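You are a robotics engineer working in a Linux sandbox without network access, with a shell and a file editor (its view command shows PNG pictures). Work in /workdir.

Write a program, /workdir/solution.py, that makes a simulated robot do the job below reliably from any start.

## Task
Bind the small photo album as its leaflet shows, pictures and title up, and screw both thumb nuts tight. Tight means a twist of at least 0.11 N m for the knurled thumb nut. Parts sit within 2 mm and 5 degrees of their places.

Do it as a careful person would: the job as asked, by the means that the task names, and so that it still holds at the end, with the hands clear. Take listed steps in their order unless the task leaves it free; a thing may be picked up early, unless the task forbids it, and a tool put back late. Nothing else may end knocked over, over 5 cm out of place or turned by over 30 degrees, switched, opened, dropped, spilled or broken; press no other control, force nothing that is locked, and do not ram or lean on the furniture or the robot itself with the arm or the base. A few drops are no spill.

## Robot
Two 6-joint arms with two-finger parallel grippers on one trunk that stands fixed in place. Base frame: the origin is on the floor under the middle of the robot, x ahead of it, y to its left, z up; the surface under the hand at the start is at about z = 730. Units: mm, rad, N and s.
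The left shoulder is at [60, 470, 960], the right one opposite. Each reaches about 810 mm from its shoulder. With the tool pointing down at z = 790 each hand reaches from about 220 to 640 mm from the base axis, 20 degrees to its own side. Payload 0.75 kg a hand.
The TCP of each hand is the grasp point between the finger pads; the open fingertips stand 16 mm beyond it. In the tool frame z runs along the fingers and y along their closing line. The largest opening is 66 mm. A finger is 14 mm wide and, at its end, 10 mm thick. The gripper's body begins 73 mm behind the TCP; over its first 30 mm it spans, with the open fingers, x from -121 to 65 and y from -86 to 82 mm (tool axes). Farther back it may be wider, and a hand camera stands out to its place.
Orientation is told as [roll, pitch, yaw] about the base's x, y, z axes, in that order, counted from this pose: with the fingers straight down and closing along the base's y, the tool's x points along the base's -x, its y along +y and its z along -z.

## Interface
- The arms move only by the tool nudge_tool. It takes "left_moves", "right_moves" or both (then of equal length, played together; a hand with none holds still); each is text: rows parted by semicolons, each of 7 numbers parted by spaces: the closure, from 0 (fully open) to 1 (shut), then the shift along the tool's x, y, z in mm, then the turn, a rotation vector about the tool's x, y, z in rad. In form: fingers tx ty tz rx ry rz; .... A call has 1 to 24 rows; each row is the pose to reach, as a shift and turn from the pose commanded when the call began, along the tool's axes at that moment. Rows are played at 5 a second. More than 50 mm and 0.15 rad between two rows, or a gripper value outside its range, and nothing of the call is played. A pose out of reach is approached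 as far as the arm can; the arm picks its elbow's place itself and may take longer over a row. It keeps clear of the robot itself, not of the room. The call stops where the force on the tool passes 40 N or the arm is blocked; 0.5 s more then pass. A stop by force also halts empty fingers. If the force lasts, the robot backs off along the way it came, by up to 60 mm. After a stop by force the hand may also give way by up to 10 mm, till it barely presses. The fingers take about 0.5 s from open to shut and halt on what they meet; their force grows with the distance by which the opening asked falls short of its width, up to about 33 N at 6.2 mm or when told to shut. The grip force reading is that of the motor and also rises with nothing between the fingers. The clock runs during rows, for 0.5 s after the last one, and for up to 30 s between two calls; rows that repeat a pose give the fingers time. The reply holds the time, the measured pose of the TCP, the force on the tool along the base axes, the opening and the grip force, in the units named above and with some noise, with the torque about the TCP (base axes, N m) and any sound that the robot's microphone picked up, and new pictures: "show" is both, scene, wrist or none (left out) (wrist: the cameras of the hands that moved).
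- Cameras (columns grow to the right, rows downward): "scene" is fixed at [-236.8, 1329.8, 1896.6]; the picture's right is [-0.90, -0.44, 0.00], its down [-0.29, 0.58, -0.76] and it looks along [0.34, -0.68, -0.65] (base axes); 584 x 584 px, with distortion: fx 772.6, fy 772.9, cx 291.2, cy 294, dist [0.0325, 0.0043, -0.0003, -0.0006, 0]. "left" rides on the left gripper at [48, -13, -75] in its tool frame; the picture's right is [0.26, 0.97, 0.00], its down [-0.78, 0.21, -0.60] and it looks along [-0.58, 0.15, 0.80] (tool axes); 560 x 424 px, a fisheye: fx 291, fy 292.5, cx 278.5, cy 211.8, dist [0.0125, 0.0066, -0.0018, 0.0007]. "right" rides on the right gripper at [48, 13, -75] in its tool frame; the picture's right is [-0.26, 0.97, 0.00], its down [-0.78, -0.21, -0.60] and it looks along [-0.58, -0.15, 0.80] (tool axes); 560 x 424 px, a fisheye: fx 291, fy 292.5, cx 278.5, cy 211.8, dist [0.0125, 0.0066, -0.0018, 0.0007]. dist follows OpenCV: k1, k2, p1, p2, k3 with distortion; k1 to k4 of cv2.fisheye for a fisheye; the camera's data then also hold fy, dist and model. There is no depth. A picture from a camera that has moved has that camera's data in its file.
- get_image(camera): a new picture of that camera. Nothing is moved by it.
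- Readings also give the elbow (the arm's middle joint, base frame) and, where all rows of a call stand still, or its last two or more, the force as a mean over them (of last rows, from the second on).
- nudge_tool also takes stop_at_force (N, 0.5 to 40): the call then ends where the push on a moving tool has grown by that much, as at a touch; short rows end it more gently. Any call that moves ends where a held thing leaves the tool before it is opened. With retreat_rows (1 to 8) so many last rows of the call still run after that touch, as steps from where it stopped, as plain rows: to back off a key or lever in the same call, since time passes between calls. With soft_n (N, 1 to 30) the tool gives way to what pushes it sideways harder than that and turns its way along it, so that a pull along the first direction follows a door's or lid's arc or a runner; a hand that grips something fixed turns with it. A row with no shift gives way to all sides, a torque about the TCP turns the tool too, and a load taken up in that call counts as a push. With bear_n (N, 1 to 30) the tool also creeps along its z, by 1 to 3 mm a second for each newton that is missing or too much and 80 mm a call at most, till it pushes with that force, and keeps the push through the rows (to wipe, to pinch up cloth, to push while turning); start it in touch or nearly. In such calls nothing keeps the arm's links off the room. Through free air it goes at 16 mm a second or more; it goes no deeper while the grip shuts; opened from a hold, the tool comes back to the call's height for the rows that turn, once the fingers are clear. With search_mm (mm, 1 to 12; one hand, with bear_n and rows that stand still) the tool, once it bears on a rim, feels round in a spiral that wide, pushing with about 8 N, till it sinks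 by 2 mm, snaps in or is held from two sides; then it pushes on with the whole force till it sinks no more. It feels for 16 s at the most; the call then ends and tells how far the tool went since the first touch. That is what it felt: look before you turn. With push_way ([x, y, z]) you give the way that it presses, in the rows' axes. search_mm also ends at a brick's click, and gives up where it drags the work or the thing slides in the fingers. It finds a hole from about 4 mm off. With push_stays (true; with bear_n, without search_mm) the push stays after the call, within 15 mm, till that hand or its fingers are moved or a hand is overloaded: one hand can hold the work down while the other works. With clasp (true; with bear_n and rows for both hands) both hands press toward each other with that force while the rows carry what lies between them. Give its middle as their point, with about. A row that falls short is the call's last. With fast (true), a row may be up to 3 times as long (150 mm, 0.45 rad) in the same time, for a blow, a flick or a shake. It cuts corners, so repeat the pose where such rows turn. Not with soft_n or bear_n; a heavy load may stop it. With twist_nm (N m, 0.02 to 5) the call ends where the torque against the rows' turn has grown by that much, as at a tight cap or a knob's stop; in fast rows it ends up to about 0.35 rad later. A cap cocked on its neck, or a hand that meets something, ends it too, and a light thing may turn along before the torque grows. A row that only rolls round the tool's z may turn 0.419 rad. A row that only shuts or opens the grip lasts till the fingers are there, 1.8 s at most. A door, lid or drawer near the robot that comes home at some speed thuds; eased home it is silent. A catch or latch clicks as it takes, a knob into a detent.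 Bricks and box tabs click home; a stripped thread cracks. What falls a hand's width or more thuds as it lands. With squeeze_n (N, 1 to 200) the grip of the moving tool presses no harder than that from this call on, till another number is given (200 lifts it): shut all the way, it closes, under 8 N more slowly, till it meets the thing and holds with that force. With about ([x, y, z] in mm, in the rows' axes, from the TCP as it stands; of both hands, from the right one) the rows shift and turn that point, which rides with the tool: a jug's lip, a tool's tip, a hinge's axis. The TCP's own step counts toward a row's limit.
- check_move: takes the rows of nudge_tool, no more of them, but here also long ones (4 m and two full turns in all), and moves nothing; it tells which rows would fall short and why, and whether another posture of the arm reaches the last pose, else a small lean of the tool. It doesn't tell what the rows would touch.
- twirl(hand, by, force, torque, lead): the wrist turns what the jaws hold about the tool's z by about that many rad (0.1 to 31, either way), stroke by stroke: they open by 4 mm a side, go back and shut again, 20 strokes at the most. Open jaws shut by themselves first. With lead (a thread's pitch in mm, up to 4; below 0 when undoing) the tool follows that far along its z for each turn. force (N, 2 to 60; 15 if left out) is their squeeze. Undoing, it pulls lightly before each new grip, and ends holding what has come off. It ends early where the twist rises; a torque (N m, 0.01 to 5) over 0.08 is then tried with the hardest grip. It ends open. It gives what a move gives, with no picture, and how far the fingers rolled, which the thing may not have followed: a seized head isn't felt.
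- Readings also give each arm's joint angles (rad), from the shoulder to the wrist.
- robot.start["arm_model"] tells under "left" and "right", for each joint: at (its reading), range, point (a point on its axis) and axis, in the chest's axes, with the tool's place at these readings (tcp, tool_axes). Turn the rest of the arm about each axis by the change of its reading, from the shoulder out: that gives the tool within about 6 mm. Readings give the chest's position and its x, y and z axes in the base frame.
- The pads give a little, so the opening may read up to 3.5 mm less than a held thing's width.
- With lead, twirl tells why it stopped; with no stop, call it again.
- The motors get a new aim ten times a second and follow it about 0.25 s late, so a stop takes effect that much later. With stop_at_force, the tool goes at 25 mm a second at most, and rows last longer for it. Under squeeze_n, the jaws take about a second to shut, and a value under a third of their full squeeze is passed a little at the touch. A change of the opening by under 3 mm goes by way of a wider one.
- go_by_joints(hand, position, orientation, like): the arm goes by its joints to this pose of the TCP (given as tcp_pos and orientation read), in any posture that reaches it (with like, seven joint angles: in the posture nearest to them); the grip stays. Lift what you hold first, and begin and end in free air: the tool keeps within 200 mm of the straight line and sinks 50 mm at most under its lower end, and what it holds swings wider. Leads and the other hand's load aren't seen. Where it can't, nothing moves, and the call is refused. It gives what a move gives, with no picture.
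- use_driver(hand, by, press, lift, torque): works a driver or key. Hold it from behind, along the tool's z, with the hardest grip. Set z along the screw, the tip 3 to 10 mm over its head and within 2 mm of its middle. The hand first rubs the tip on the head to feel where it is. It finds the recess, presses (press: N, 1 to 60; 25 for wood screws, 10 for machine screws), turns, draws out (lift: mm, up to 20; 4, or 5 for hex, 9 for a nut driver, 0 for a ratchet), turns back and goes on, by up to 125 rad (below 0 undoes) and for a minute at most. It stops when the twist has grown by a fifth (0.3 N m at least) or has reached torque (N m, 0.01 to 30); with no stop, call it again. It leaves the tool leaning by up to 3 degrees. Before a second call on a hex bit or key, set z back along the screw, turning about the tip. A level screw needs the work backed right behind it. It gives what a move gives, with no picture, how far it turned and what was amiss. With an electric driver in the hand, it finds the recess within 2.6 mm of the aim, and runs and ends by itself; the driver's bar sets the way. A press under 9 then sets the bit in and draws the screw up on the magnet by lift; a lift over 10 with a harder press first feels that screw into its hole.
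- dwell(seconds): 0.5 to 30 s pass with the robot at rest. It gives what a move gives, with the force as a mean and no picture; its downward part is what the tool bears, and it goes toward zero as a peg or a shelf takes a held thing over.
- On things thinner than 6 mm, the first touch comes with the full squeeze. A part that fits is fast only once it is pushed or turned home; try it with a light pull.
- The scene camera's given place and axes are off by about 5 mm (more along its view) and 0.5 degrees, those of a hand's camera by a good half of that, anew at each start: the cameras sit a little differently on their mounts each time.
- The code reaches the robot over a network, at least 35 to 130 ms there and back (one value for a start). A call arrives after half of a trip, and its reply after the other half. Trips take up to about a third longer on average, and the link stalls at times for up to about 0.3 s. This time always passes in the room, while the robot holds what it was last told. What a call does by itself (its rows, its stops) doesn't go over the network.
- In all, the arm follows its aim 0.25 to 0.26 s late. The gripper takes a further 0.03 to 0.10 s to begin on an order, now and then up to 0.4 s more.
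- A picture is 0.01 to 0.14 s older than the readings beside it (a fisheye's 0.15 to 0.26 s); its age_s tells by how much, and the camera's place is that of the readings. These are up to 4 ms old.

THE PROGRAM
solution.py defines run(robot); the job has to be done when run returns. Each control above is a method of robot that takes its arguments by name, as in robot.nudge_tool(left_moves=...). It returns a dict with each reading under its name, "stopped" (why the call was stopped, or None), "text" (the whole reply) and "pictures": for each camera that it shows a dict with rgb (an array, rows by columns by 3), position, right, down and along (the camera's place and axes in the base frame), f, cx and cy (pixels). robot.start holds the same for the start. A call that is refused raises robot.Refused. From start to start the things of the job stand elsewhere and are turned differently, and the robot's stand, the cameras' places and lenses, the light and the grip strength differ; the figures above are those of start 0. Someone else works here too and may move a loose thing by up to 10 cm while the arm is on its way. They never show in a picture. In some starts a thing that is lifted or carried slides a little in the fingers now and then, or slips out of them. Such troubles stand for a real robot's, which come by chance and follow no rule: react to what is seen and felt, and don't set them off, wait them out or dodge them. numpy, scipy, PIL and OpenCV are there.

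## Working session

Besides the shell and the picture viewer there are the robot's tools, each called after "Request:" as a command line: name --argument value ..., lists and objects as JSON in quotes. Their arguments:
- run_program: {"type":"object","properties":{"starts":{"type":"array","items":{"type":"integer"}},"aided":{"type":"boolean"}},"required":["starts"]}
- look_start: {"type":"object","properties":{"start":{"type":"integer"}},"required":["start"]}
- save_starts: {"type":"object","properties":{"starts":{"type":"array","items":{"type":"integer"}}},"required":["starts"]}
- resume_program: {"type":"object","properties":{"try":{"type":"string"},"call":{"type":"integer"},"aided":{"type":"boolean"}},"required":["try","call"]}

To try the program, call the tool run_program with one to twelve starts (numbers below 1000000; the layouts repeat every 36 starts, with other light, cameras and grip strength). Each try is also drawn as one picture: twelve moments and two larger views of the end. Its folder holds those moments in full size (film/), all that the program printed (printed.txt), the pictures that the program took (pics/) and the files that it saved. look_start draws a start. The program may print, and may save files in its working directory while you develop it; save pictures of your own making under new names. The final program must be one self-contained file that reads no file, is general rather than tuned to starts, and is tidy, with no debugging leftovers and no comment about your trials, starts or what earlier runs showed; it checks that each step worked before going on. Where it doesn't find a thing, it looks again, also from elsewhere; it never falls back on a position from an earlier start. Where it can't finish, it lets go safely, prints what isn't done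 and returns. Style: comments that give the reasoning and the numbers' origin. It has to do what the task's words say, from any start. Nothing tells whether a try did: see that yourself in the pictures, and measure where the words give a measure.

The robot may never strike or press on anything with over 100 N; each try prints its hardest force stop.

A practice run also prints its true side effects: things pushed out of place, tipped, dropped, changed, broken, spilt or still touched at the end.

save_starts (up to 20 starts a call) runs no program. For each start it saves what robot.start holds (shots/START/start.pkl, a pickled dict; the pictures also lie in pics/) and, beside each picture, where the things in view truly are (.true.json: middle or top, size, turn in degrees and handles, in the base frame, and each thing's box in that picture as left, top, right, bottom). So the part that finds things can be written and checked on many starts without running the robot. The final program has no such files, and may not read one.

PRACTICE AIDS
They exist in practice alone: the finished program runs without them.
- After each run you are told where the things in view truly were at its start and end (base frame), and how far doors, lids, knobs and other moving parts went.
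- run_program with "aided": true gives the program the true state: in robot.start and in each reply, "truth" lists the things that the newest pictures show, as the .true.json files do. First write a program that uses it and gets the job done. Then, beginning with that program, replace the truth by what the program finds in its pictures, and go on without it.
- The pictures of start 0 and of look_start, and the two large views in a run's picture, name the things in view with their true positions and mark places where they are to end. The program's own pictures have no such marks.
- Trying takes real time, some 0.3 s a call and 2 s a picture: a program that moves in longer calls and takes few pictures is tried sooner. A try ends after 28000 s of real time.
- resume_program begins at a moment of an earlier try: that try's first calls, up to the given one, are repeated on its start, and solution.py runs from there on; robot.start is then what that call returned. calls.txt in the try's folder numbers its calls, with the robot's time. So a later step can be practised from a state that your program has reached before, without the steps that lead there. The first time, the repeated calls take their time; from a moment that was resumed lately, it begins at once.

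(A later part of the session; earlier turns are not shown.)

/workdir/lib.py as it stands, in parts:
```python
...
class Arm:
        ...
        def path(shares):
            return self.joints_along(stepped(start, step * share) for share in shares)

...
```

```bash
cd /workdir; sed -n 140,175p runs/034_start316/say.txt | cut -c1-260; cat runs/034_start316/calls.txt | sed -n 446,466p | cut -c1-300; tail -8 runs/034_start39/say.txt | cut -c1-200; cat runs/034_start39/printed.txt | tail
```

```text
[445 77s]   pull [ -6.5 -86.2   2.1 -38.8] 0 0 F 9 [ 2. -7. -0.] 57.2 14.0
[447 77s]   pull [ -4.5 -91.3   5.2 -38.8] 0 5 F 9 [ 2. -7. -3.] 57.3 14.3
[448 77s]         truth []
[450 77s]    ! dwell None ['heard: thud']
[450 77s]   pull [   9.7 -116.9    4.6  -36.5] 0 30 F 9 [-0. -1. -1.] 0.0 13.9
[451 77s]    ! nudge_tool stopped in row 1 (left hand): the held thing left the tool; the commanded pose is now the measured one ['heard: thud, thud']
[462 77s]   hold [-0.4  0.6  0.4  0.  -1.7  0.5] n1 0.02 13.9
[462 77s]   hold [-3.6  3.5  6.9 -0.  16.9  0.4] n8 0.11 13.9
[463 77s] SETBACK the arm was stopped in row 1 (left hand): the held thing left the tool; the commanded pose is now the measured one
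[465 78s]   lay down [496.5 -85.7 746.    0.   -0.  177. ]
[468 78s]   hold [-0.   0.6  0.   0.  -3.2  0.4] n1 0.02 13.9
[468 78s]   hold [-3.2  3.7  6.4 -0.  15.  -0. ] n7 0.11 13.9
[486 81s]   scene: spa [518, -88, 748, 1, 0, 176] n268; spa [404, 385, 750, 1, 4, 100] n117; gre [487, 14, 748, 0, 0, -3] n516; fro [493, 105, 748, -3, 0, -4] n234; thu [370, 202, 730, 6, 0, 0] n53; thu [221, 14, 730, -6, -6, 0] n42 | rests [[494, 105, 87], [3
[486 81s] search for yellow page
[528 98s]   scene: spa [406, 385, 746, -1, 0, 102] n350; gre [488, 15, 748, 0, 0, -3] n543; fro [494, 104, 748, 0, 0, -4] n211; thu [370, 202, 730, 5, 1, 0] n115; thu [220, 15, 730, -6, -7, 1] n111 | rests [[498, 104, 87], [338, 372, 9]]
[528 98s] search for yellow page
[571 114s]   scene: spa [518, -87, 747, -4, 0, 176] n338; spa [406, 385, 748, 0, 0, 102] n348; gre [487, 15, 747, 0, 0, -4] n418; fro [493, 105, 746, -2, 0, -3] n498; thu [219, 15, 730, -7, -7, 1] n108; thu [370, 201, 730, 3, 2, 0] n80 | rests [[494, 105, 87],
[571 114s] search for yellow page
[612 130s]   scene: spa [406, 385, 747, 1, 0, 102] n318; gre [488, 26, 755, 15, -5, 1] n89; fro [493, 103, 747, 0, 0, -3] n208; thu [370, 201, 729, 3, 2, 0] n118; thu [219, 15, 729, -6, -6, 1] n116 | rests [[494, 102, 87], [338, 372, 9]]
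[612 130s] search for yellow page
[655 147s]   scene: spa [518, -88, 747, 0, 0, 176] n325; spa [406, 384, 746, 1, 0, 103] n152; gre [487, 15, 747, 0, 0, -4] n479; fro [493, 104, 747, -2, 0, -3] n456; thu [219, 15, 730, -6, -6, 0] n109; thu [370, 201, 730, 2, 1, 0] n81 | rests [[498, 104, 87], 
446 1414.9 s nudge_tool
447 1445.4 s dwell
448 1446.4 s nudge_tool
449 1448.6 s nudge_tool
450 1479.2 s dwell
451 1479.9 s nudge_tool
452 1480.7 s go_by_joints
453 1481.4 s go_by_joints
454 1483.0 s nudge_tool
455 1488.4 s nudge_tool
456 1489.6 s nudge_tool
457 1490.5 s nudge_tool
458 1491.3 s go_by_joints
459 1492.9 s nudge_tool
460 1498.3 s nudge_tool
461 1500.0 s nudge_tool
462 1501.0 s nudge_tool
463 1501.8 s go_by_joints
464 1502.5 s go_by_joints
465 1503.7 s nudge_tool
466 1506.2 s nudge_tool
[710 74s]       trim 0 worst 0.76
[714 74s]      6 free [ 0.31 -1.07  0.58] [ 0.69 -0.84  1.15] 0.03 26.1
[720 75s]       trim 0 worst 0.90
[724 75s]    ! nudge_tool stopped in row 10 (left hand): the torque grew by the amount asked; the commanded pose is now the measured one []
[724 75s]      7 STOP [ 0.4  -0.93  0.45] [ 0.77 -0.22 -0.07] at -1.95 26.1
[729 75s]       trim 0 worst 0.10
[732 75s]    ! nudge_tool stopped in row 4 (left hand): the torque grew by the amount asked; the commanded pose is now the measured one []
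[732 75s]      8 STOP [ 0.17 -0.41  0.71] [-0.01 -0.1   0.81] at 2.74 25.8
setbacks 0 calls 736 cpu 75
The album is bound.
```

```bash
cd /workdir; cat src/y_dbg.py; cat exp/v10.py; cat exp/off.py
```

```text
import pickle, time, sys, os, types, io
LOG = []
LIVE = [None]


def say(*a):
    if LIVE[0] is None or LIVE[0].__dict__.get('offline'):
        print(*a)
    else:
        with open('say.txt', 'a') as f:
            print('[%d %.0fs]' % (LIVE[0].n, time.process_time()), *a, file=f)


CAP = 1500


def spy(arm, stroke):
    if 'truth' in arm.robot.start and stroke > 4:
        r = arm.play([arm.aim] * 2, show='wrist')
        say('      spy', [(t['centre'], t['yaw']) for t in r['truth'] if 'nut' in t['name'] and t['centre'][2] > 770])


def record(arm, what, data):
    if what == 'look':
        data.number = LIVE[0].n
    elif what == 'follow':
        LOG.append(dict(n=LIVE[0].n, h=arm.side, aim=arm.aim, q=arm.joints, **data))


class Tap:
    """Logs the replies (without pictures' pixels) so that a try can be replayed offline."""
    def __init__(self, robot, n=0):
        self.robot, self.n, self.start, self.Refused = robot, n, robot.start, robot.Refused
        LIVE[0] = self
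        np.set_printoptions(precision=2, suppress=True, linewidth=200)
        self.keep('start', {}, robot.start)

    def keep(self, name, args, reply):
        slim = dict(reply, pictures={k: {a: b for a, b in p.items() if a != 'rgb'} for k, p in (reply.get('pictures') or {}).items()})
        with open('calls.pkl', 'ab') as f:
            pickle.dump((self.n, name, args, slim), f)

    def __getattr__(self, name):
        def call(**args):
            reply = getattr(self.robot, name)(**args)
            self.n += 1
            self.last_time = reply.get('time', 0)
            self.keep(name, args, reply)
            sounds = [l for l in reply['text'].split('\n') if 'sound' in l or 'heard' in l]
            if reply.get('stopped') or sounds:
                say('   !', name, str(reply.get('stopped'))[:150], sounds)
            return reply
        return call


def named():
    return {k: v for k, v in [(s.name, s) for s in globals().values() if isinstance(s, Shape)] + [(s.name, s) for s in PAGES]
            + [(k, v) for k, v in globals().items() if isinstance(v, type) and v.__module__ == Shape.__module__]}


def freeze(obj, path):
    names = {id(v): k for k, v in named().items()}

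    class P(pickle.Pickler):
        def persistent_id(self, o):
            if o is LIVE[0]:
                return 'robot'
            if isinstance(o, np.ndarray) and o.shape[:2] == (424, 560):
                return 'picture'
            return names.get(id(o))
    with open(path, 'wb') as f:
        P(f).dump(obj)


def thaw(path):
    names = dict(named(), robot=LIVE[0], picture=None)

    class U(pickle.Unpickler):
        def persistent_load(self, k):
            return names[k]
    with open(path, 'rb') as f:
        return U(f).load()


def show(p):
    return np.r_[p[:3, 3], np.degrees(np.arctan2(p[2, 1], p[2, 2])), np.degrees(-np.arcsin(p[2, 0])), np.degrees(yaw_of(p))].round(1)


def sb(a, b):
    s = step_between(a, b)
    return np.r_[s[:3], np.degrees(s[3:])].round(1)


def tell(scene, arms=None):
    if arms and not LIVE[0].__dict__.get('offline'):
        pickle.dump(([(a.kinematics.errors, a.cast) for a in arms], scene.jig), open('cal.pkl', 'wb'))
    say('  scene:', '; '.join('%s %s n%d' % (p.shape.name[:3], show(p.pose).round().astype(int).tolist(), p.support) for p in scene.parts),
        '| rests', [show(r)[[0, 1, 5]].round().astype(int).tolist() for r, _ in scene.rests])


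def describe(p):
    if p is None:
        return 'None'
    g = inverse(p.part.pose) @ p.tool
    return '%s %s %s cost %.1f at %s n%d off %.0f tilt %.0f ask %.0f %s' % (
        type(p).__name__, p.part.shape.name, p.arm.side, p.cost, show(p.part.pose), p.part.support, carry(g, (0, 0, 16))[0] * -np.sign(g[1, 1]),
        np.degrees(tilt_of(p.tool)), np.degrees(g[2, 1]), 'lift %.1f %s' % (p.lift, 'direct' * p.direct) if isinstance(p, Grasp) else p.way)




def start_number():
    import re
    m = re.search(r'start(\d+)', os.getcwd())
    return int(m.group(1)) if m else 0


KNOWN = {19: (2, -68, 45, -70), 20: (2, 54, -11, -63), 24: (0, 59, 8, 70), 27: (0, -51, 21, 38), 28: (2, -11, -56, -37), 32: (2, 2, 41, -42), 33: (2, 9, 73, 54)}


def topple(job):
    """wedge experiment: the wedged page is due first"""
    global CAP
    k, x, y, yaw = KNOWN[start_number() % 36]
    page = job.scene.of(PAGES[k])[0]
    true = page.pose @ flat_pose(x, y, 0, np.radians(yaw))
    spacer = max(job.scene.of(SPACER_STRIP), key=lambda s: overlap(s.pose, true, 15))
    say('WEDGE', page.shape.name, show(inverse(page.pose) @ spacer.pose), (x, y, yaw), spacer.is_wedged_in(page))
    LEAVES[0] = page.shape
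    CAP = 330


def variant(wedge):
    return []


def peek(parting):
    a, b = parting.holder, parting.helper
    r = command({a: [a.aim] * 2, b: [b.aim] * 2}, show='wrist')
    LOG.append(dict(n=LIVE[0].n, hold=parting.hold, grip=parting.grip, wedge=parting.spacer, holder=a.side))
    pickle.dump(LOG, open('log.pkl', 'wb'))
    say('        truth', [(t['name'][:8], t['centre'], t['yaw'], t['tilt']) for t in r.get('truth', []) if t['centre'][2] > 800 and t['centre'][0] < 650])
import sys,glob,os,cv2,numpy as np,pickle
sys.path.insert(0,'/workdir/exp')
def load(d):
    out=[]
    with open(d+'/calls.pkl','rb') as f:
        while True:
            try: out.append(pickle.load(f))
            except EOFError: break
    return out
out=[]; cols=int(sys.argv[1]); sc=float(sys.argv[2])
for a in sys.argv[3:]:
    r,rg=a.split(':'); lo,hi=(map(int,rg.split('-')) if '-' in rg else (int(rg),)*2); d='/workdir/runs/'+r; C=load(d)
    files=sorted(glob.glob(d+'/pics/*.png'),key=lambda f:int(os.path.basename(f).split('_')[0])); files=[f for f in files if int(os.path.basename(f).split('_')[0])>0]
    it=iter(files)
    for c in C[1:]:
        for k in c[3]['pictures']:
            f=next(it)
            if lo<=c[0]<=hi:
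                im=cv2.resize(cv2.imread(f),None,fx=sc,fy=sc,interpolation=cv2.INTER_AREA); cv2.putText(im,'%s:%d %s'%(r[9:],c[0],os.path.basename(f).split('_')[1][0]),(5,16),0,0.5,(0,255,255),2); out.append(im)
while len(out)%cols: out.append(out[0]*0)
cv2.imwrite('/tmp/a.png',np.vstack([np.hstack(out[i:i+cols]) for i in range(0,len(out),cols)])); print(len(out))
"""Offline views of a recorded run: R=Run('022_start6'); R.view(call); R.scene (after survey); R.arms"""
import sys,pickle,os,glob; sys.path.insert(0,'/workdir')
import lib
from lib import *
np.set_printoptions(precision=1,suppress=True,linewidth=200)
def load(d):
    out=[]
    with open(d+'/calls.pkl','rb') as f:
        while True:
            try: out.append(pickle.load(f))
            except EOFError: break
    return out
class Run:
    def __init__(s,name,fresh=False):
        s.d=d='/workdir/runs/'+name; s.C=load(d); s.start=s.C[0][3]; s.n=0; s.offline=True; s.Refused=RuntimeError
        files=sorted(glob.glob(d+'/pics/*.png'),key=lambda f:int(os.path.basename(f).split('_')[0])); files=[f for f in files if int(os.path.basename(f).split('_')[0])>0]
        s.file=dict(zip([c[0] for c in s.C[1:] if c[3]['pictures']],files))
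        lib.LIVE[0]=s
        if os.path.exists(d+'/cal.pkl') and not fresh:
            s.arms=[Arm(s,h) for h in('left','right')]
            cal,jig=pickle.load(open(d+'/cal.pkl','rb'))
            for a,(e,c) in zip(s.arms,cal): a.kinematics.errors,a.cast=e,c
            s.scene=Scene(jig)
        else:
            s.hands=Hands(s); s.arms=s.hands.arms; s.scene=s.hands.survey()
            pickle.dump(([(a.kinematics.errors,a.cast) for a in s.arms],s.scene.jig),open(d+'/cal.pkl','wb'))
    def reply(s,n):
        r=s.C[n][3]
        return dict(r,pictures={k:dict(p,rgb=cv2.imread(s.file[n])[...,::-1].copy()) for k,p in r['pictures'].items()})
    def nudge_tool(s,**a):
        if a.get('show'):
            s.n=min(n for n in s.file if n>s.last); s.last=s.n
        else: s.n=min(s.n+1,min(n for n in s.file if n>s.last)-1)
        return s.reply(s.n) if a.get('show') else s.C[s.n][3]
    last=0
    go_by_joints=nudge_tool
    def arm_at(s,n):
        a=s.C[n][2]; arm=s.arms[(a.get('hand') or ('left' if 'left_moves' in a else 'right'))=='right']; arm.read(s.C[n][3]); return arm
    def view(s,n):
        arm=s.arm_at(n); v=View(arm.kinematics,s.reply(n)['pictures'][arm.side],arm.joints,arm.opening); v.balance(arm.cast); v.number=n; return v
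    def views(s,a,b): return [s.view(n) for n in s.file if a<=n<=b]
```

```bash
cd /workdir; python - <<'EOF'
import sys; sys.path.insert(0,'exp')
import pickle
def load(d):
    out=[]
    with open(d+'/calls.pkl','rb') as f:
        while True:
            try: out.append(pickle.load(f))
            except EOFError: break
    return out
C=load('runs/034_start316')
for n in range(445,453):
    r=C[n][3]; print(n,C[n][1],r['time'],r['left_tcp_pos'],r['left_orientation'],r['left_gripper_width'],r['left_gripper_force'],r['left_wrist_force'],'|',r['right_tcp_pos'],r['right_orientation'],r['right_gripper_width'],r['right_wrist_force'])
print(C[450][3]['text'][:1500])
EOF
python exp/v10.py 2 1.0 034_start316:404-449
```

```text
445 dwell 1412.7 [415.9, -0.2, 994.3] [-1.412, 1.349, 0.112] 57.2 30.2 [-6.6, 0.2, 1.0] | [325.6, -2.5, 980.0] [1.597, 0.588, 0.042] 14.0 [7.8, 0.8, -0.3]
446 nudge_tool 1414.9 [415.7, -0.3, 994.2] [-1.41, 1.349, 0.114] 57.2 31.2 [-8.8, -1.4, 0.2] | [325.0, -2.6, 979.3] [1.597, 0.587, 0.039] 14.0 [13.9, 5.5, -0.6]
447 dwell 1445.4 [415.3, -1.8, 994.6] [-1.419, 1.349, 0.106] 57.3 31.0 [-6.8, -3.3, 1.0] | [319.6, -1.3, 980.9] [1.595, 0.588, 0.047] 14.3 [8.0, 3.3, -0.1]
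448 nudge_tool 1446.4 [415.5, -1.6, 994.5] [-1.419, 1.346, 0.106] 57.4 30.7 [-6.6, -3.9, 0.1] | [318.9, -1.1, 980.9] [1.595, 0.586, 0.049] 14.3 [7.5, 4.6, -0.6]
449 nudge_tool 1448.6 [414.2, -2.4, 994.3] [-1.416, 1.347, 0.107] 57.4 31.1 [-8.0, -4.1, 0.5] | [316.3, -0.8, 979.8] [1.597, 0.585, 0.044] 14.3 [14.9, 9.1, 0.5]
450 dwell 1479.2 [426.7, 5.9, 992.4] [-1.431, 1.313, 0.124] 0.0 24.0 [1.7, -0.2, -0.7] | [304.0, 1.9, 981.8] [1.595, 0.592, 0.072] 13.9 [2.7, 2.5, 0.1]
451 nudge_tool 1479.9 [427.0, 5.9, 992.4] [-1.434, 1.311, 0.122] 0.0 24.3 [3.5, -2.5, 0.1] | [303.9, 1.8, 981.9] [1.597, 0.592, 0.072] 13.9 [0.6, 2.0, 0.2]
452 go_by_joints 1480.7 [426.4, 6.1, 991.9] [-1.424, 1.309, 0.131] 0.0 24.0 [0.4, 0.0, -0.2] | [303.9, 1.8, 981.9] [1.597, 0.592, 0.072] 13.9 [0.6, 1.4, 1.5]
time: 1479.2
left_tcp_pos: [426.7, 5.9, 992.4]
left_orientation: [-1.431, 1.313, 0.124]
left_wrist_force: [1.7, -0.2, -0.7]
left_mean force: [-4.93, -2.99, 0.43]
left_ft_torque: [-0.14, -0.02, -0.17]
left_gripper_width: 0.0
left_gripper_force: 24.0
left_joint angles: [0.623, 0.576, 0.0, 1.635, 1.939, 1.07, 0.59]
left_elbow: [231.8, 345.1, 1177.9]
right_tcp_pos: [304.0, 1.9, 981.8]
right_orientation: [1.595, 0.592, 0.072]
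right_wrist_force: [2.7, 2.5, 0.1]
right_mean force: [7.66, 5.0, -0.01]
right_ft_torque: [-0.23, -0.03, -0.2]
right_gripper_width: 13.9
right_gripper_force: 31.2
right_joint angles: [0.817, 0.435, 0.0, 2.007, 2.211, 1.129, -0.436]
right_elbow: [183.4, -337.7, 1208.5]
chest position: [0.1, 0.2, 960.2]
chest axes: [[1.0, 0.0, 0.0], [0.0, 1.0, 0.0], [0.0, 0.0, 1.0]]
heard: thud
6
```

View /tmp/a.png

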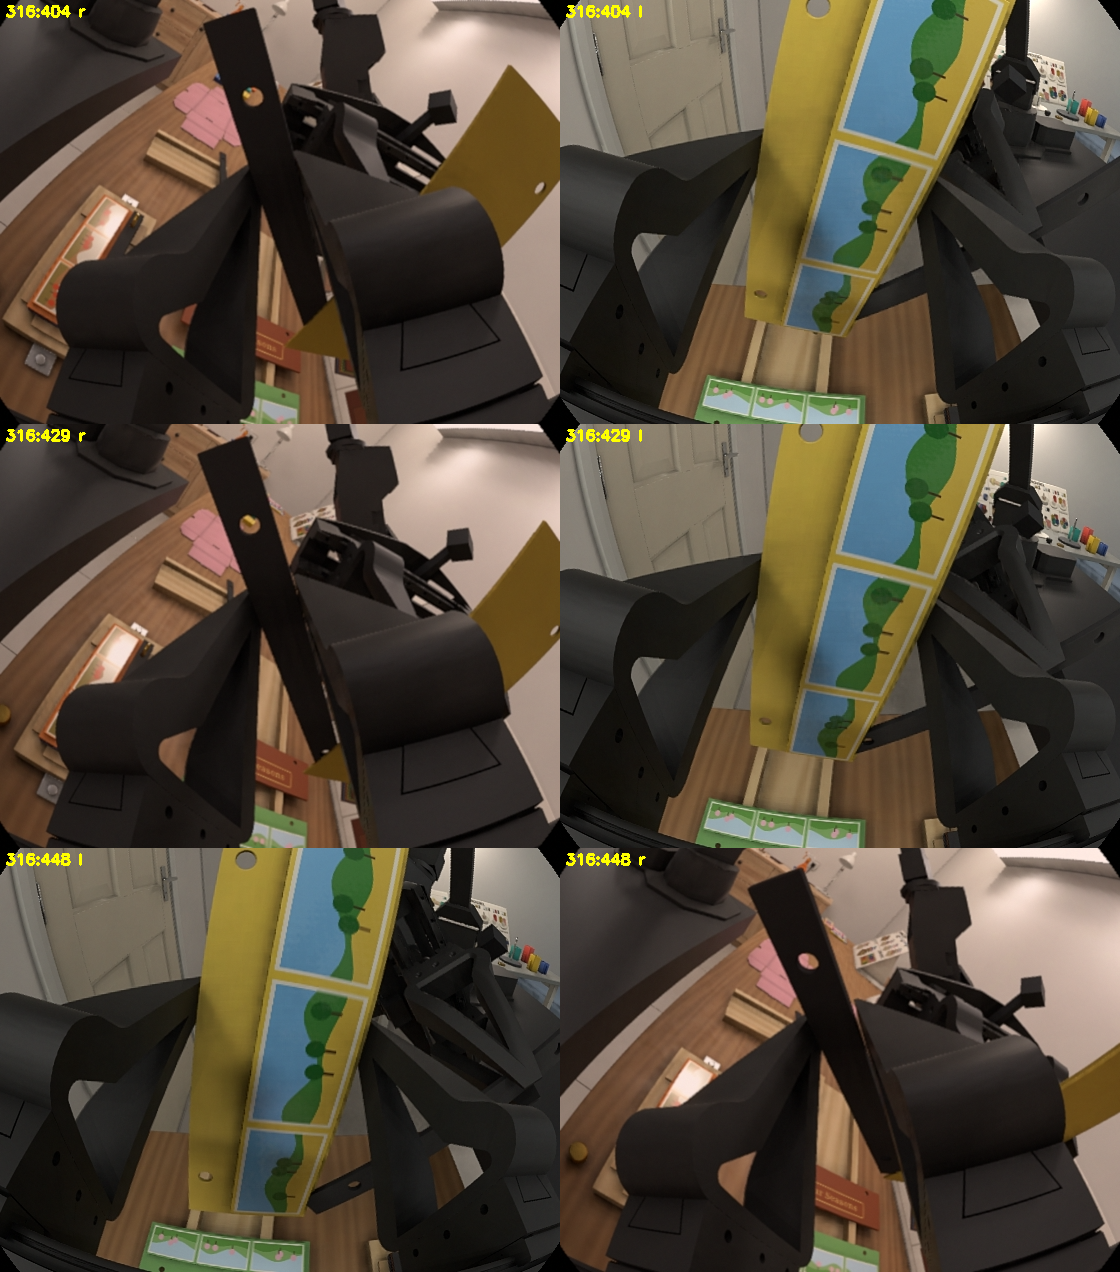

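```bash
cd /workdir; python exp/v10.py 3 0.9 034_start312:57-62 034_start312:210-250; cat shots/24/pics/000_scene.true.json | python -c "
import json,sys
d=json.load(sys.stdin)
for t in (d if isinstance(d,list) else d.get('things',d)): print({k:v for k,v in t.items() if k not in ('box',)})" | cut -c1-220
```

```text
9
{'name': 'blue album page', 'centre': [529.0, 238.0, 744.0], 'size': [170.0, 58.0, 5.0], 'yaw': 90.0, 'tilt': 4, 'foot_top_z': [735.0, 753.0]}
{'name': 'album spacer', 'centre': [278.0, 476.0, 743.0], 'size': [170.0, 15.0, 3.0], 'yaw': -93.0, 'tilt': 8, 'foot_top_z': [730.0, 756.0]}
{'name': 'orange album page', 'centre': [397.0, -82.0, 741.0], 'size': [170.0, 58.0, 5.0], 'yaw': 3.0, 'tilt': 6, 'foot_top_z': [730.0, 752.0]}
{'name': 'album spacer', 'centre': [311.0, 395.0, 747.0], 'size': [170.0, 15.0, 3.0], 'yaw': -96.0, 'tilt': 0, 'foot_top_z': [746.0, 749.0]}
{'name': 'yellow album page', 'centre': [420.0, 431.0, 750.0], 'size': [170.0, 58.0, 5.0], 'yaw': 159.0, 'tilt': 11, 'foot_top_z': [730.0, 769.0]}
{'name': 'album spacer', 'centre': [521.0, 297.0, 748.0], 'size': [170.0, 15.0, 3.0], 'yaw': -20.0, 'tilt': 5, 'foot_top_z': [746.0, 750.0]}
{'name': 'green album page', 'centre': [525.0, 18.0, 748.0], 'size': [170.0, 58.0, 5.0], 'yaw': -2.0, 'tilt': 0, 'foot_top_z': [746.0, 751.0]}
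{'name': 'album spacer', 'centre': [398.0, 386.0, 747.0], 'size': [170.0, 15.0, 3.0], 'yaw': -96.0, 'tilt': 0, 'foot_top_z': [746.0, 749.0]}
{'name': 'album front cover', 'centre': [527.0, 107.0, 748.0], 'size': [170.0, 58.0, 4.0], 'yaw': -2.0, 'tilt': 0, 'foot_top_z': [746.0, 750.0]}
{'name': 'knurled thumb nut', 'centre': [631.0, -107.0, 737.0], 'size': [17.0, 17.0, 13.0], 'yaw': -145.0, 'tilt': 0, 'foot_top_z': [730.0, 743.0]}
{'name': 'knurled thumb nut', 'centre': [299.0, -127.0, 738.0], 'size': [17.0, 17.0, 13.0], 'yaw': -31.0, 'tilt': 87, 'foot_top_z': [729.0, 747.0]}
{'name': 'album back cover', 'centre': [335.0, 100.0, 762.0], 'size': [170.0, 58.0, 36.0], 'yaw': -90.0, 'tilt': 0, 'foot_top_z': [744.0, 780.0]}
{'name': 'spacer rest', 'centre': [332.0, 392.0, 738.0], 'size': [156.0, 92.0, 16.0], 'yaw': -6.0, 'tilt': 0, 'foot_top_z': [730.0, 746.0]}
{'name': 'page rest', 'centre': [527.0, 107.0, 738.0], 'size': [430.0, 92.0, 16.0], 'yaw': -92.0, 'tilt': 0, 'foot_top_z': [730.0, 746.0]}
{'name': 'pink mailer right inner wall', 'centre': [370.0, 518.0, 731.0], 'handles': [[370.0, 499.0, 731.0]], 'moves': 'turns', 'axis': [-1.0, 0.0, 0.0], 'pivot': [370.0, 545.0, 731.0], 'now': -0.0, 'shut_open': [90.0, 0
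{'name': 'pink mailer right wall top', 'centre': [370.0, 548.0, 731.0], 'moves': 'turns', 'axis': [-1.0, 0.0, 0.0], 'pivot': [370.0, 552.0, 731.0], 'now': -0.0, 'shut_open': [90.0, 0.0]}
```

View /tmp/a.png

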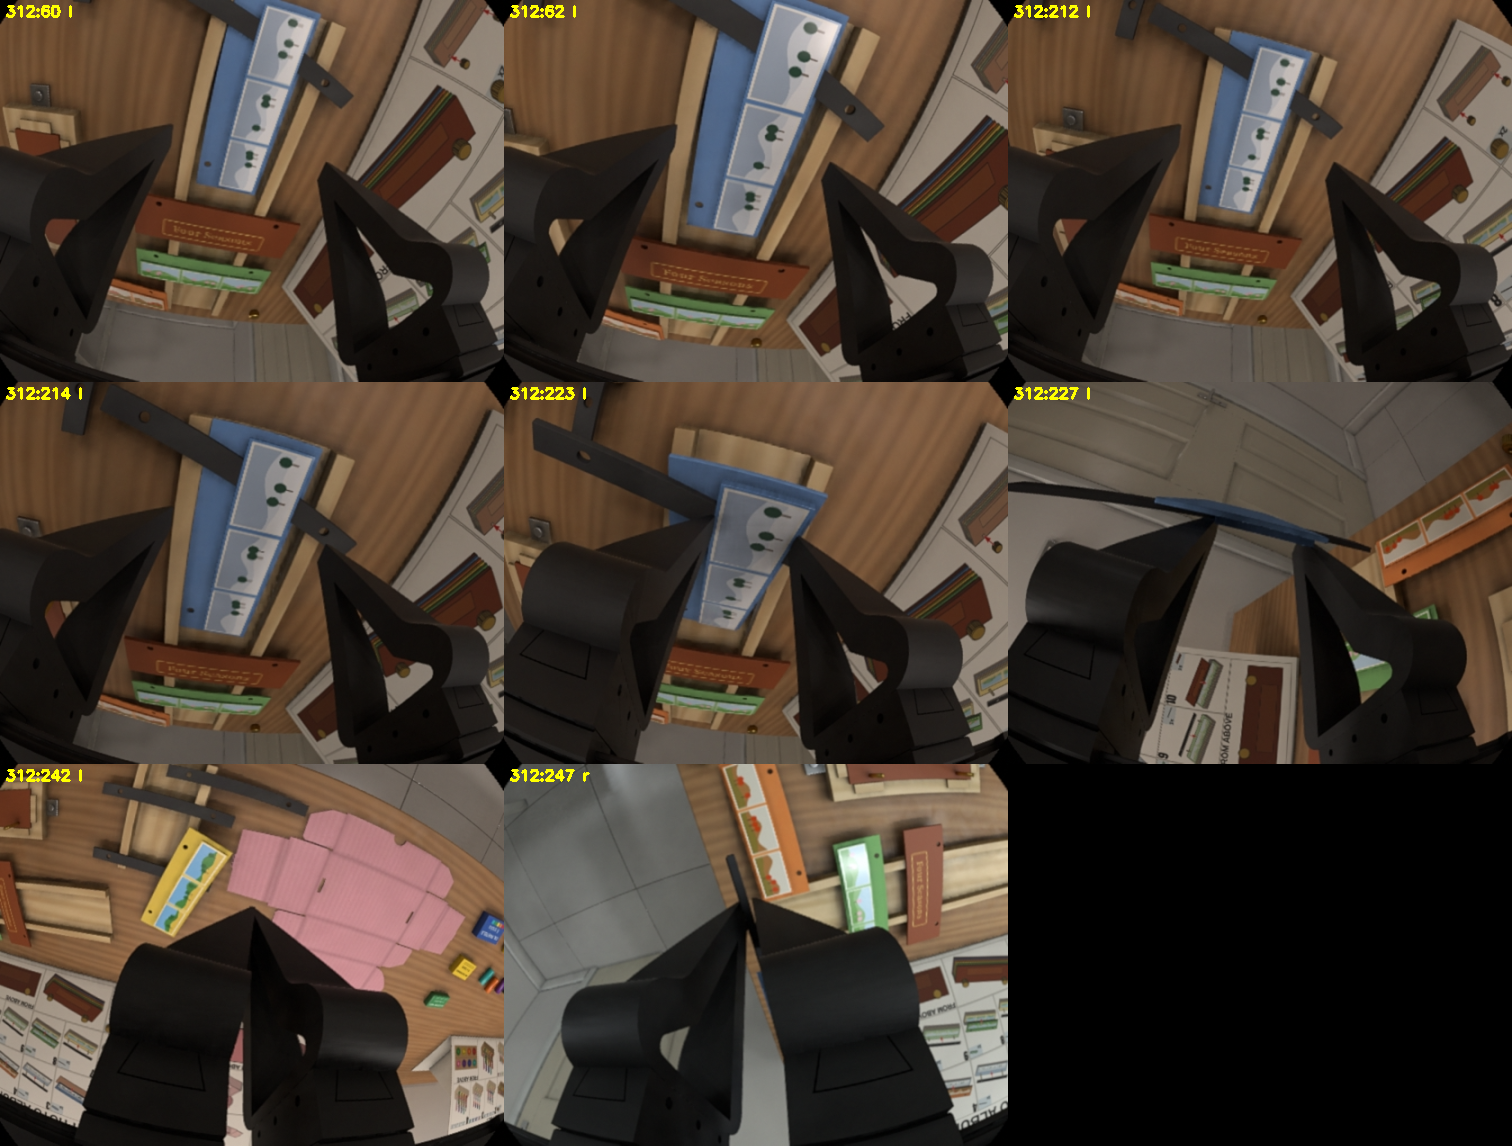

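```bash
cd /workdir; cat src/h_scene.py
```

```text
# ----------------------------------------------------------------------------------- the scene

PARTS_LEVEL = 747.0     # most parts lie on a rest, with their upper side at about this height
UNMOVED = spread(1.5, 1.5, 1, 0.02, 0.012, 0.015)       # how a part seems to move between postures


def shown(view, colour, points):
    """How likely each point is to show a material, and whether the picture holds it at all."""
    pixels = view.pixels(points).reshape(1, -1, 2)
    return sample(view.colour(colour), pixels)[0], sample(view.clear, pixels)[0] > 0


def share_shown(views, colour, points):
    likes, seen = np.hstack([shown(view, colour, points) for view in views])
    return (likes * seen).sum() / max(seen.sum(), len(points) / 5)


def plausible(fit):
    """Whether a part could rest there; the leaflet's drawings stand upright and higher."""
    lean = abs(fit.pose[2, 0]) if fit.shape is SPACER_STRIP else lean_of(fit.pose)
    return 715 < fit.pose[2, 3] < 800 and (fit.shape is NUT or lean < 0.7)


def sightings_in(view, shapes):
    """What a picture shows of these kinds of parts. The finds stay with the picture."""
    unsought = [shape for shape in shapes if shape not in view.sightings]
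    plan = Plan(view, PARTS_LEVEL) if unsought else None
    for shape in unsought:
        view.sightings[shape] = [Sighting(fit) for fit in find_in_view(shape, plan)
                                 if plausible(fit)]
    return [sighting for shape in shapes for sighting in view.sightings[shape]]


def jig_shown(view, place):
    """How clearly a picture shows pine around the back cover and posts on it, if it lies so."""
    rim = np.vstack([patch(190, 0, middle=(0, 42 * a)) for a in (-1, 1)])
    posts = [np.array([(x, HOLE_Y, z) for z in range(10, 33, 2)]) for x in (-HOLE_X, HOLE_X)]
    return (share_shown([view], "pine", carry(place, rim))
            * min(share_shown([view], "brass", carry(place, post)) for post in posts)) ** 2


def landmarks(views):
    """Sightings of the covers and pages, for a calibration; as yet they may differ by 45 mm."""
    shapes, chosen = [BACK_COVER, FRONT_COVER, *PAGES], []
    finds = [(view, sighting) for view in views for sighting in sightings_in(view, shapes)]
    for shape in shapes:
        own = sorted(((view, s, s.place()) for view, s in finds if s.key is shape),
                     key=lambda find: find[1].support)
        votes = np.array([jig_shown(view, place) if shape is BACK_COVER else sighting.support
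                          for view, sighting, place in own])
        if len(own) and votes.max() > 0.05:
            agree = np.array([[np.linalg.norm((a - b)[:2, 3]) < 45 and a[:3, 0] @ b[:3, 0] > 0.9
                               for *_, a in own] for *_, b in own])
            best = itertools.compress(own, agree[np.argmax(agree @ votes)])
            chosen += {view: sighting for view, sighting, _ in best}.values()
    return chosen


class Ground:
    """Where the pictures have shown free table and pine wood; newer pictures outweigh older."""

    CELL = 3.0
    SPOTS = grid(np.arange(100, 790, CELL), np.arange(-520, 680, CELL))

    def __init__(self):
        self.free, self.pine, self.table = np.zeros((3, *self.SPOTS.shape[:2]), np.float32)

    def add(self, view):
        eye = view.pose[:3, 3] - (0, 0, TABLE)
        slant = np.linalg.norm(self.SPOTS[..., :2] - eye[:2], axis=2) / eye[2]
        trust = np.clip(1.4 - slant, 0, 0.7)        # none beyond 55 degrees off the plumb
        for height in (TABLE + 15, TABLE + 1):      # a rest's top and foot
            pixels = view.pixels(self.SPOTS + (0, 0, height))
            weight = trust * sample(view.clear, pixels)
            pine, bare = (sample(view.colour(name), pixels) for name in ("pine", "bare"))
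            self.pine += weight * bare * (pine - 2 * (bare - pine) - self.pine) / 2
        self.free += weight * (sample(view.colour("table"), pixels) - self.free)
        # The table is what lies between the larger patches of its wood.
        wood = cv2.findNonZero(np.uint8(cv2.blur(self.free, (9, 9)) > 0.6))
        if wood is not None:
            cv2.fillConvexPoly(self.table, cv2.convexHull(wood), 1)

    def cells(self, points):
        """The indices of the cells that hold these points."""
        index = np.int32((points[..., :2] - self.SPOTS[0, 0, :2]) / self.CELL + 0.5)
        return tuple(np.clip(index[..., 1 - k], 0, self.free.shape[k] - 1) for k in (0, 1))

    def rests(self, jig):
        """Pose and length of each rest: the rectangle that takes in most pine and least table."""
        pine, found = self.pine * self.table, []
        pine[self.cells(carry(jig, patch(260, 104, step=2)))] = -0.3
        for length in REST_LENGTHS:
            size = (round(length / self.CELL) | 1, round(REST_WIDTH / self.CELL) | 1)
            best, place = 0.1 * size[0] * size[1], None
            for turned, place_of in turned_maps(pine, pine > 0.3, self.SPOTS, (self.CELL,) * 2,
                                                (40, 16), 1.5):
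                _, score, _, cell = cv2.minMaxLoc(box_sum(turned, size))
                if score > best:
                    best, place = score, raised(place_of(*cell), TABLE)
            if place is not None:
                found.append((place, length))
                pine[self.cells(carry(place, patch(length + 12, REST_WIDTH + 12, step=2)))] = -0.3
        return found


def same_spot(shape, place, other):
    if shape is NUT:
        return np.linalg.norm((place - other)[:2] @ (0, 0, NUT_HEIGHT / 2, 1)) < 14
    return overlap(place, other, shape.width) > 0.45


class Part:
    """A loose part as it was last seen."""

    def __init__(self, shape, place):
        self.shape, self.support = shape, 0
        self.seen = False       # by the latest pictures
        self.laid = False       # where it lies, by the robot
        self.riders = []        # the parts that came up with it when it was lifted
        self.put_at(place)

    def put_at(self, place):
        self.pose, self.covariance, self.views = place, spread(5, 5, 5, 0.1, 0.1, 0.1), []

    def take_over(self, fit):
        """Adopts a new fit, but keeps the pictures that showed the part better."""
        before = self.middle
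        self.pose, self.covariance, self.seen = fit.pose, fit.covariance, True
        moved = np.linalg.norm(self.middle - before)
        if moved > 5 or fit.support > 0.4 * self.support:
            self.support, self.views = fit.support, fit.views
        self.laid = self.laid and moved < 20

    @property
    def middle(self):
        return carry(self.pose, (0, 0, self.shape.height / 2))

    @property
    def may_be_rolled(self):
        """Whether a spacer may lean sideways, which the pictures hardly show.

        Rolled by over 11 degrees, its diagonal, it turns on in the jaws and levers the posts over.
        Only one that rests on two different heights can lie so, unless it was laid there with care.
        """
        pitch, roll = abs(self.pose[2, :2])
        return self.shape is SPACER_STRIP and not self.laid and (pitch > 0.035 or roll > 0.26)

    def is_at(self, place):
        return same_spot(self.shape, place, self.pose)

    def gap_over(self, points):
        """How far the part's underside is above each point; NaN where it isn't above or below."""
        up = self.pose[2, :3]
        own = carry(inverse(self.pose), points)
        gaps = -own[:, 2] / up[2]
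        inside = (abs(own + gaps[:, None] * up)[:, :2] < (LENGTH / 2, self.shape.width / 2)).all(1)
        return np.where(inside, gaps, np.nan)

    def meets(self, other):
        """Whether the two overlap as seen from above."""
        return other is not self and any(
            np.isfinite(flat.gap_over(carry(part.pose, part.shape.top(3)))).any()
            for flat, part in ((self, other), (other, self)) if flat.shape is not NUT)

    def is_wedged_in(self, page):
        """Whether this is a spacer that runs over a page's board and on under its photos."""
        if self.shape is not SPACER_STRIP or not page.shape.is_page:
            return False
        if self in page.riders and page in self.riders:
            return True
        points = carry(self.pose, patch(LENGTH - 4, 6, SPACER, 2))
        x, y, _ = carry(inverse(page.pose), points).T
        board, photos = (points[(abs(x) < 80) & (low < y) & (y < high)]
                         for low, high in ((13, 27), (-24, 5)))
        return (len(board) > 15 and len(photos) > 40 and bool(self.views)
                and share_shown(self.views, "grey", board) > 0.6
                and share_shown(self.views, "grey", photos) < 0.2)

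    def lies_on(self, other):
        """Whether this part is in the way of lifting another."""
        if not self.meets(other):
            return False
        if self.is_wedged_in(other) or other.is_wedged_in(self):
            return self.shape.is_page
        if self in other.riders or other in self.riders:
            return self in other.riders
        if self.shape is NUT:
            return other.gap_over(self.middle[None])[0] < 0
        points = carry(other.pose, other.shape.top(3) * (1, 1, 0.5))
        gaps = self.gap_over(points) + self.shape.thickness / 2
        shared = np.isfinite(gaps)
        if shared.sum() < 3:
            return False
        evidence = np.clip(gaps[shared].mean() / 5, -1, 1)
        # Where a spacer meets a leaf, the colour tells better than the heights which is on top.
        for spacer, leaf, sign in ((self, other, 1), (other, self, -1)):
            if spacer.shape is SPACER_STRIP and leaf.shape not in (SPACER_STRIP, NUT):
                for view in spacer.views:
                    grey, seen = shown(view, "grey", points[shared])
                    evidence += sign * ((2 * grey - 1) * seen).sum() / (len(grey) + 40)
        return evidence > 0


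class Scene:
    """The jig, the rests and the parts that are not yet on the posts."""

    def __init__(self, jig):
        self.jig = flat_pose(*jig[:2, 3], JIG_TOP, yaw_of(jig))
        self.ground, self.rests, self.parts = Ground(), [], []
        self.stacked = []       # the leaves on the posts
        self.nutted = {}        # for each post that has a nut, by its x: whether that is tight

    @property
    def stack_height(self):
        """The height at which the next leaf will rest; a spacer is as thick as the photos."""
        return COVER + sum(shape.thickness for shape in self.stacked)

    @property
    def next_shape(self):
        return (LEAVES + [NUT])[len(self.stacked)]

    @property
    def free_post(self):
        return -HOLE_X if HOLE_X in self.nutted else HOLE_X

    def seats(self, shape):
        """The poses in which a part of this kind is in its place, if its turn were now."""
        if shape is NUT:
            return [self.post(self.free_post) @ flat_pose(0, 0, -NUT_SINKS, yaw)
                    for yaw in np.arange(12) * np.pi / 6]
        seat = self.jig @ pose((0, HOLE_Y - shape.hole_y, self.stack_height))
        return [seat, seat @ HALF_TURN] if shape is SPACER_STRIP else [seat]

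    def post(self, x):
        """The pose of a post's tip."""
        return self.jig @ pose((x, HOLE_Y, POST_TOP))

    def offsets(self, shape, place):
        """For each hole of a part at this pose: its distance from its post, and its height over
        the place where it belongs."""
        seat = min(self.seats(shape), key=lambda seat: -seat[:3, 0] @ place[:3, 0])
        misses = carry(place, shape.holes) - carry(seat, shape.holes)
        return np.linalg.norm(misses[:, :2], axis=1), misses[:, 2]

    def is_threaded(self, shape, place):
        """Whether the part whose turn it is has the posts through its holes, if it lies so."""
        aside, above = self.offsets(shape, place)
        if shape is NUT:    # one that stands beside the post is 8 mm from it at least
            return shape is self.next_shape and aside[0] < 6 and above[0] < NUT_SINKS + 2
        return (shape is self.next_shape and aside.max() < 3 and place[2, 2] > 0.95
                and -5 < above.min() and above.max() < POST_TOP - self.stack_height - 3)

    def is_over_seat(self, part):
        """Whether a loose part reaches over the stack."""
        points = carry(inverse(self.jig), carry(part.pose, part.shape.top()))
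        over = (abs(points[:, :2]) < (LENGTH / 2 + 2, LEAF_WIDTH / 2 + 2)).all(1)
        return (over & (points[:, 2] > self.stack_height + 1)).any()

    def surface(self, without):
        """Points, a millimetre apart, on the upper side of everything but one part."""
        fixtures = [(raised(self.jig, TABLE - JIG_TOP), JIG)]
        fixtures += [(place, rest_patches(length)) for place, length in self.rests]
        points = [carry(place, patch(length, width, height, 1, middle))
                  for place, patches in fixtures for length, width, height, middle in patches]
        # Beside a spacer the photos of the page below stand as high as the spacer will.
        top = self.stacked[-1] if self.stacked else BACK_COVER
        top = PAGES[0] if top.is_page else BACK_COVER
        things = [(top, raised(self.jig, self.stack_height - top.thickness))]
        things += [(NUT, self.post(x)) for x in self.nutted]
        things += [(part.shape, part.pose) for part in self.parts if part is not without]
        return np.vstack(points + [carry(place, shape.top(1)) for shape, place in things])

    def wedge_in(self, part):
        """The spacer, if any, that is stuck in a part."""
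        return next((other for other in self.parts if other.is_wedged_in(part)), None)

    def burden_of(self, part):
        """The first part, if any, that lies on a part or on the spacer that is stuck in it."""
        wedge = self.wedge_in(part)
        return next((other for other in self.parts if other is not part
                     and (other.lies_on(part) or wedge and other.lies_on(wedge))), None)

    def rises(self, part, lifted, view):
        """For each neighbour of a part that is now at the pose `lifted`: 1 if it has come up too,
        -1 if it has stayed down, and 0 if the picture doesn't tell."""
        rises, doubt = {}, spread(4, 4, 4, 0.1, 0.1, 0.05)
        for other in filter(part.meets, self.parts):
            up, down = (Fit(other.shape, [view], move @ other.pose, doubt)
                        for move in (lifted @ inverse(part.pose), np.eye(4)))
            say('  rider?', other.shape.name, 'up %.0f %.2f down %.0f %.2f' % (up.support, up.share, down.support, down.share))  # dbg
            # The fingers hide much of it, and chance edges make up a share of about 0.1.
            rises[other] = sum(sign for sign, fit, rival in ((1, up, down), (-1, down, up))
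                               if fit.support > 6 and fit.share > max(0.2, 1.7 * rival.share))
        return rises

    def of(self, shape):
        return [part for part in self.parts if part.shape is shape]

    def update(self, views):
        """Takes in new pictures, made with empty hands."""
        shapes, due = dict.fromkeys(LEAVES[len(self.stacked):] + [NUT]), self.next_shape
        for view in views:
            self.ground.add(view)
            sightings_in(view, shapes)
        self.rests = self.ground.rests(self.jig)
        parts = [part for shape in shapes for part in self.revise(shape, views)]
        if due in BLANKS and not any(part.shape is due and part.seen for part in parts):
            if blanks := self.revise(BLANKS[due], views):
                parts = blanks + [part for part in parts if part.shape is not due]
        self.parts = [part for part in parts if not self.is_mirage(part, parts)]

    def revise(self, shape, views):
        """The parts of one kind: those that the pictures confirm or at least don't rule out."""
        known, fits, found = self.of(shape), [], []
        finds = [(view, sighting) for view in views for sighting in sightings_in(view, [shape])]
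        for view, sighting in sorted(finds, key=lambda find: -find[1].support):
            guess = sighting.place()
            on_table = self.ground.table[self.ground.cells(guess[:3, 3])]
            if on_table and not any(same_spot(shape, guess, fit.pose) for _, fit in fits):
                fit = confirmed(shape, views, guess, first_doubt(view, guess), shape is NUT)
                fits += [(fit.support, fit)] if fit else []
        # What is known of a part counts too, unless a fresh find explains the pictures better.
        for part in known:
            part.seen = False
            fit = confirmed(shape, views, part.pose, part.covariance + UNMOVED)
            fits += [(1.2 * fit.support, fit)] if fit else []
        for _, fit in sorted(fits, key=lambda entry: -entry[0]):
            if not any(part.is_at(fit.pose) for part in found):
                found.append(next((part for part in known
                                   if part.is_at(fit.pose) and part not in found),
                                  Part(shape, fit.pose)))
                found[-1].take_over(fit)
        unseen = [part for part in known if part not in found
                  and not any(other.is_at(part.pose) for other in found)
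                  and share_shown(views, "bare", carry(part.pose, shape.core)) < 0.35 + 0.3 * (shape is NUT)]
        parts = sorted(found, key=lambda part: -part.support) + unseen
        return parts if shape in (SPACER_STRIP, NUT) else parts[:1]

    def is_mirage(self, part, parts):
        """Whether a find is a part that is in its place already, or a spot in a photo."""
        if part.shape is SPACER_STRIP and self.stacked:
            top = self.seats(SPACER_STRIP)[0]
            below = part.middle[2] < top[2, 3] - 1 or self.stacked[-1] is SPACER_STRIP
            aside = np.linalg.norm(carry(inverse(top), part.middle)[1:])
            return below and part.is_at(top) and aside < 9
        if part.shape is NUT:
            on_post = any(part.is_at(self.post(x)) for x in self.nutted)
            around = part.middle + ring(6) * 6
            return on_post or any((leaf.gap_over(around) > -PAGE_PHOTOS).all()
                                  for leaf in parts if leaf.shape.is_page)
        return False


def confirmed(shape, views, guess, doubt, any_way_up=False):
    """A fit to the four pictures that show a spot best, if two of them bear it out."""
    def worth(view):
        seen = shown(view, "bare", carry(guess, shape.top(10)))[1].mean()
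        return seen / np.linalg.norm(view.pose[:3, 3] - guess[:3, 3]) ** 2 if seen > 0.25 else 0

    views = sorted(filter(worth, views), key=worth)[-4:]
    if len(views) < 2:
        return None
    fit = Fit(shape, views, guess, doubt)
    if any_way_up and believable(fit):
        fit = fit_nut(views, fit.pose)
    least = (8, 0.5) if shape is NUT else (12, 0.25)
    agreeing = sum(w.sum() > least[0] and w.mean() > least[1] for w in fit.weights if len(w))
    solid = share_shown(views, "bare", carry(fit.pose, shape.core)) < 0.2
    if shape.is_blank:      # photos or a title would take up two fifths of one half
        halves = [carry(fit.pose, patch(150, 24, shape.thickness, middle=(0, y))) for y in (-9, 9)]
        solid = all(share_shown(views, shape.colour, half) > 0.8 for half in halves)
    return fit if believable(fit) and plausible(fit) and agreeing >= 2 and solid else None
```

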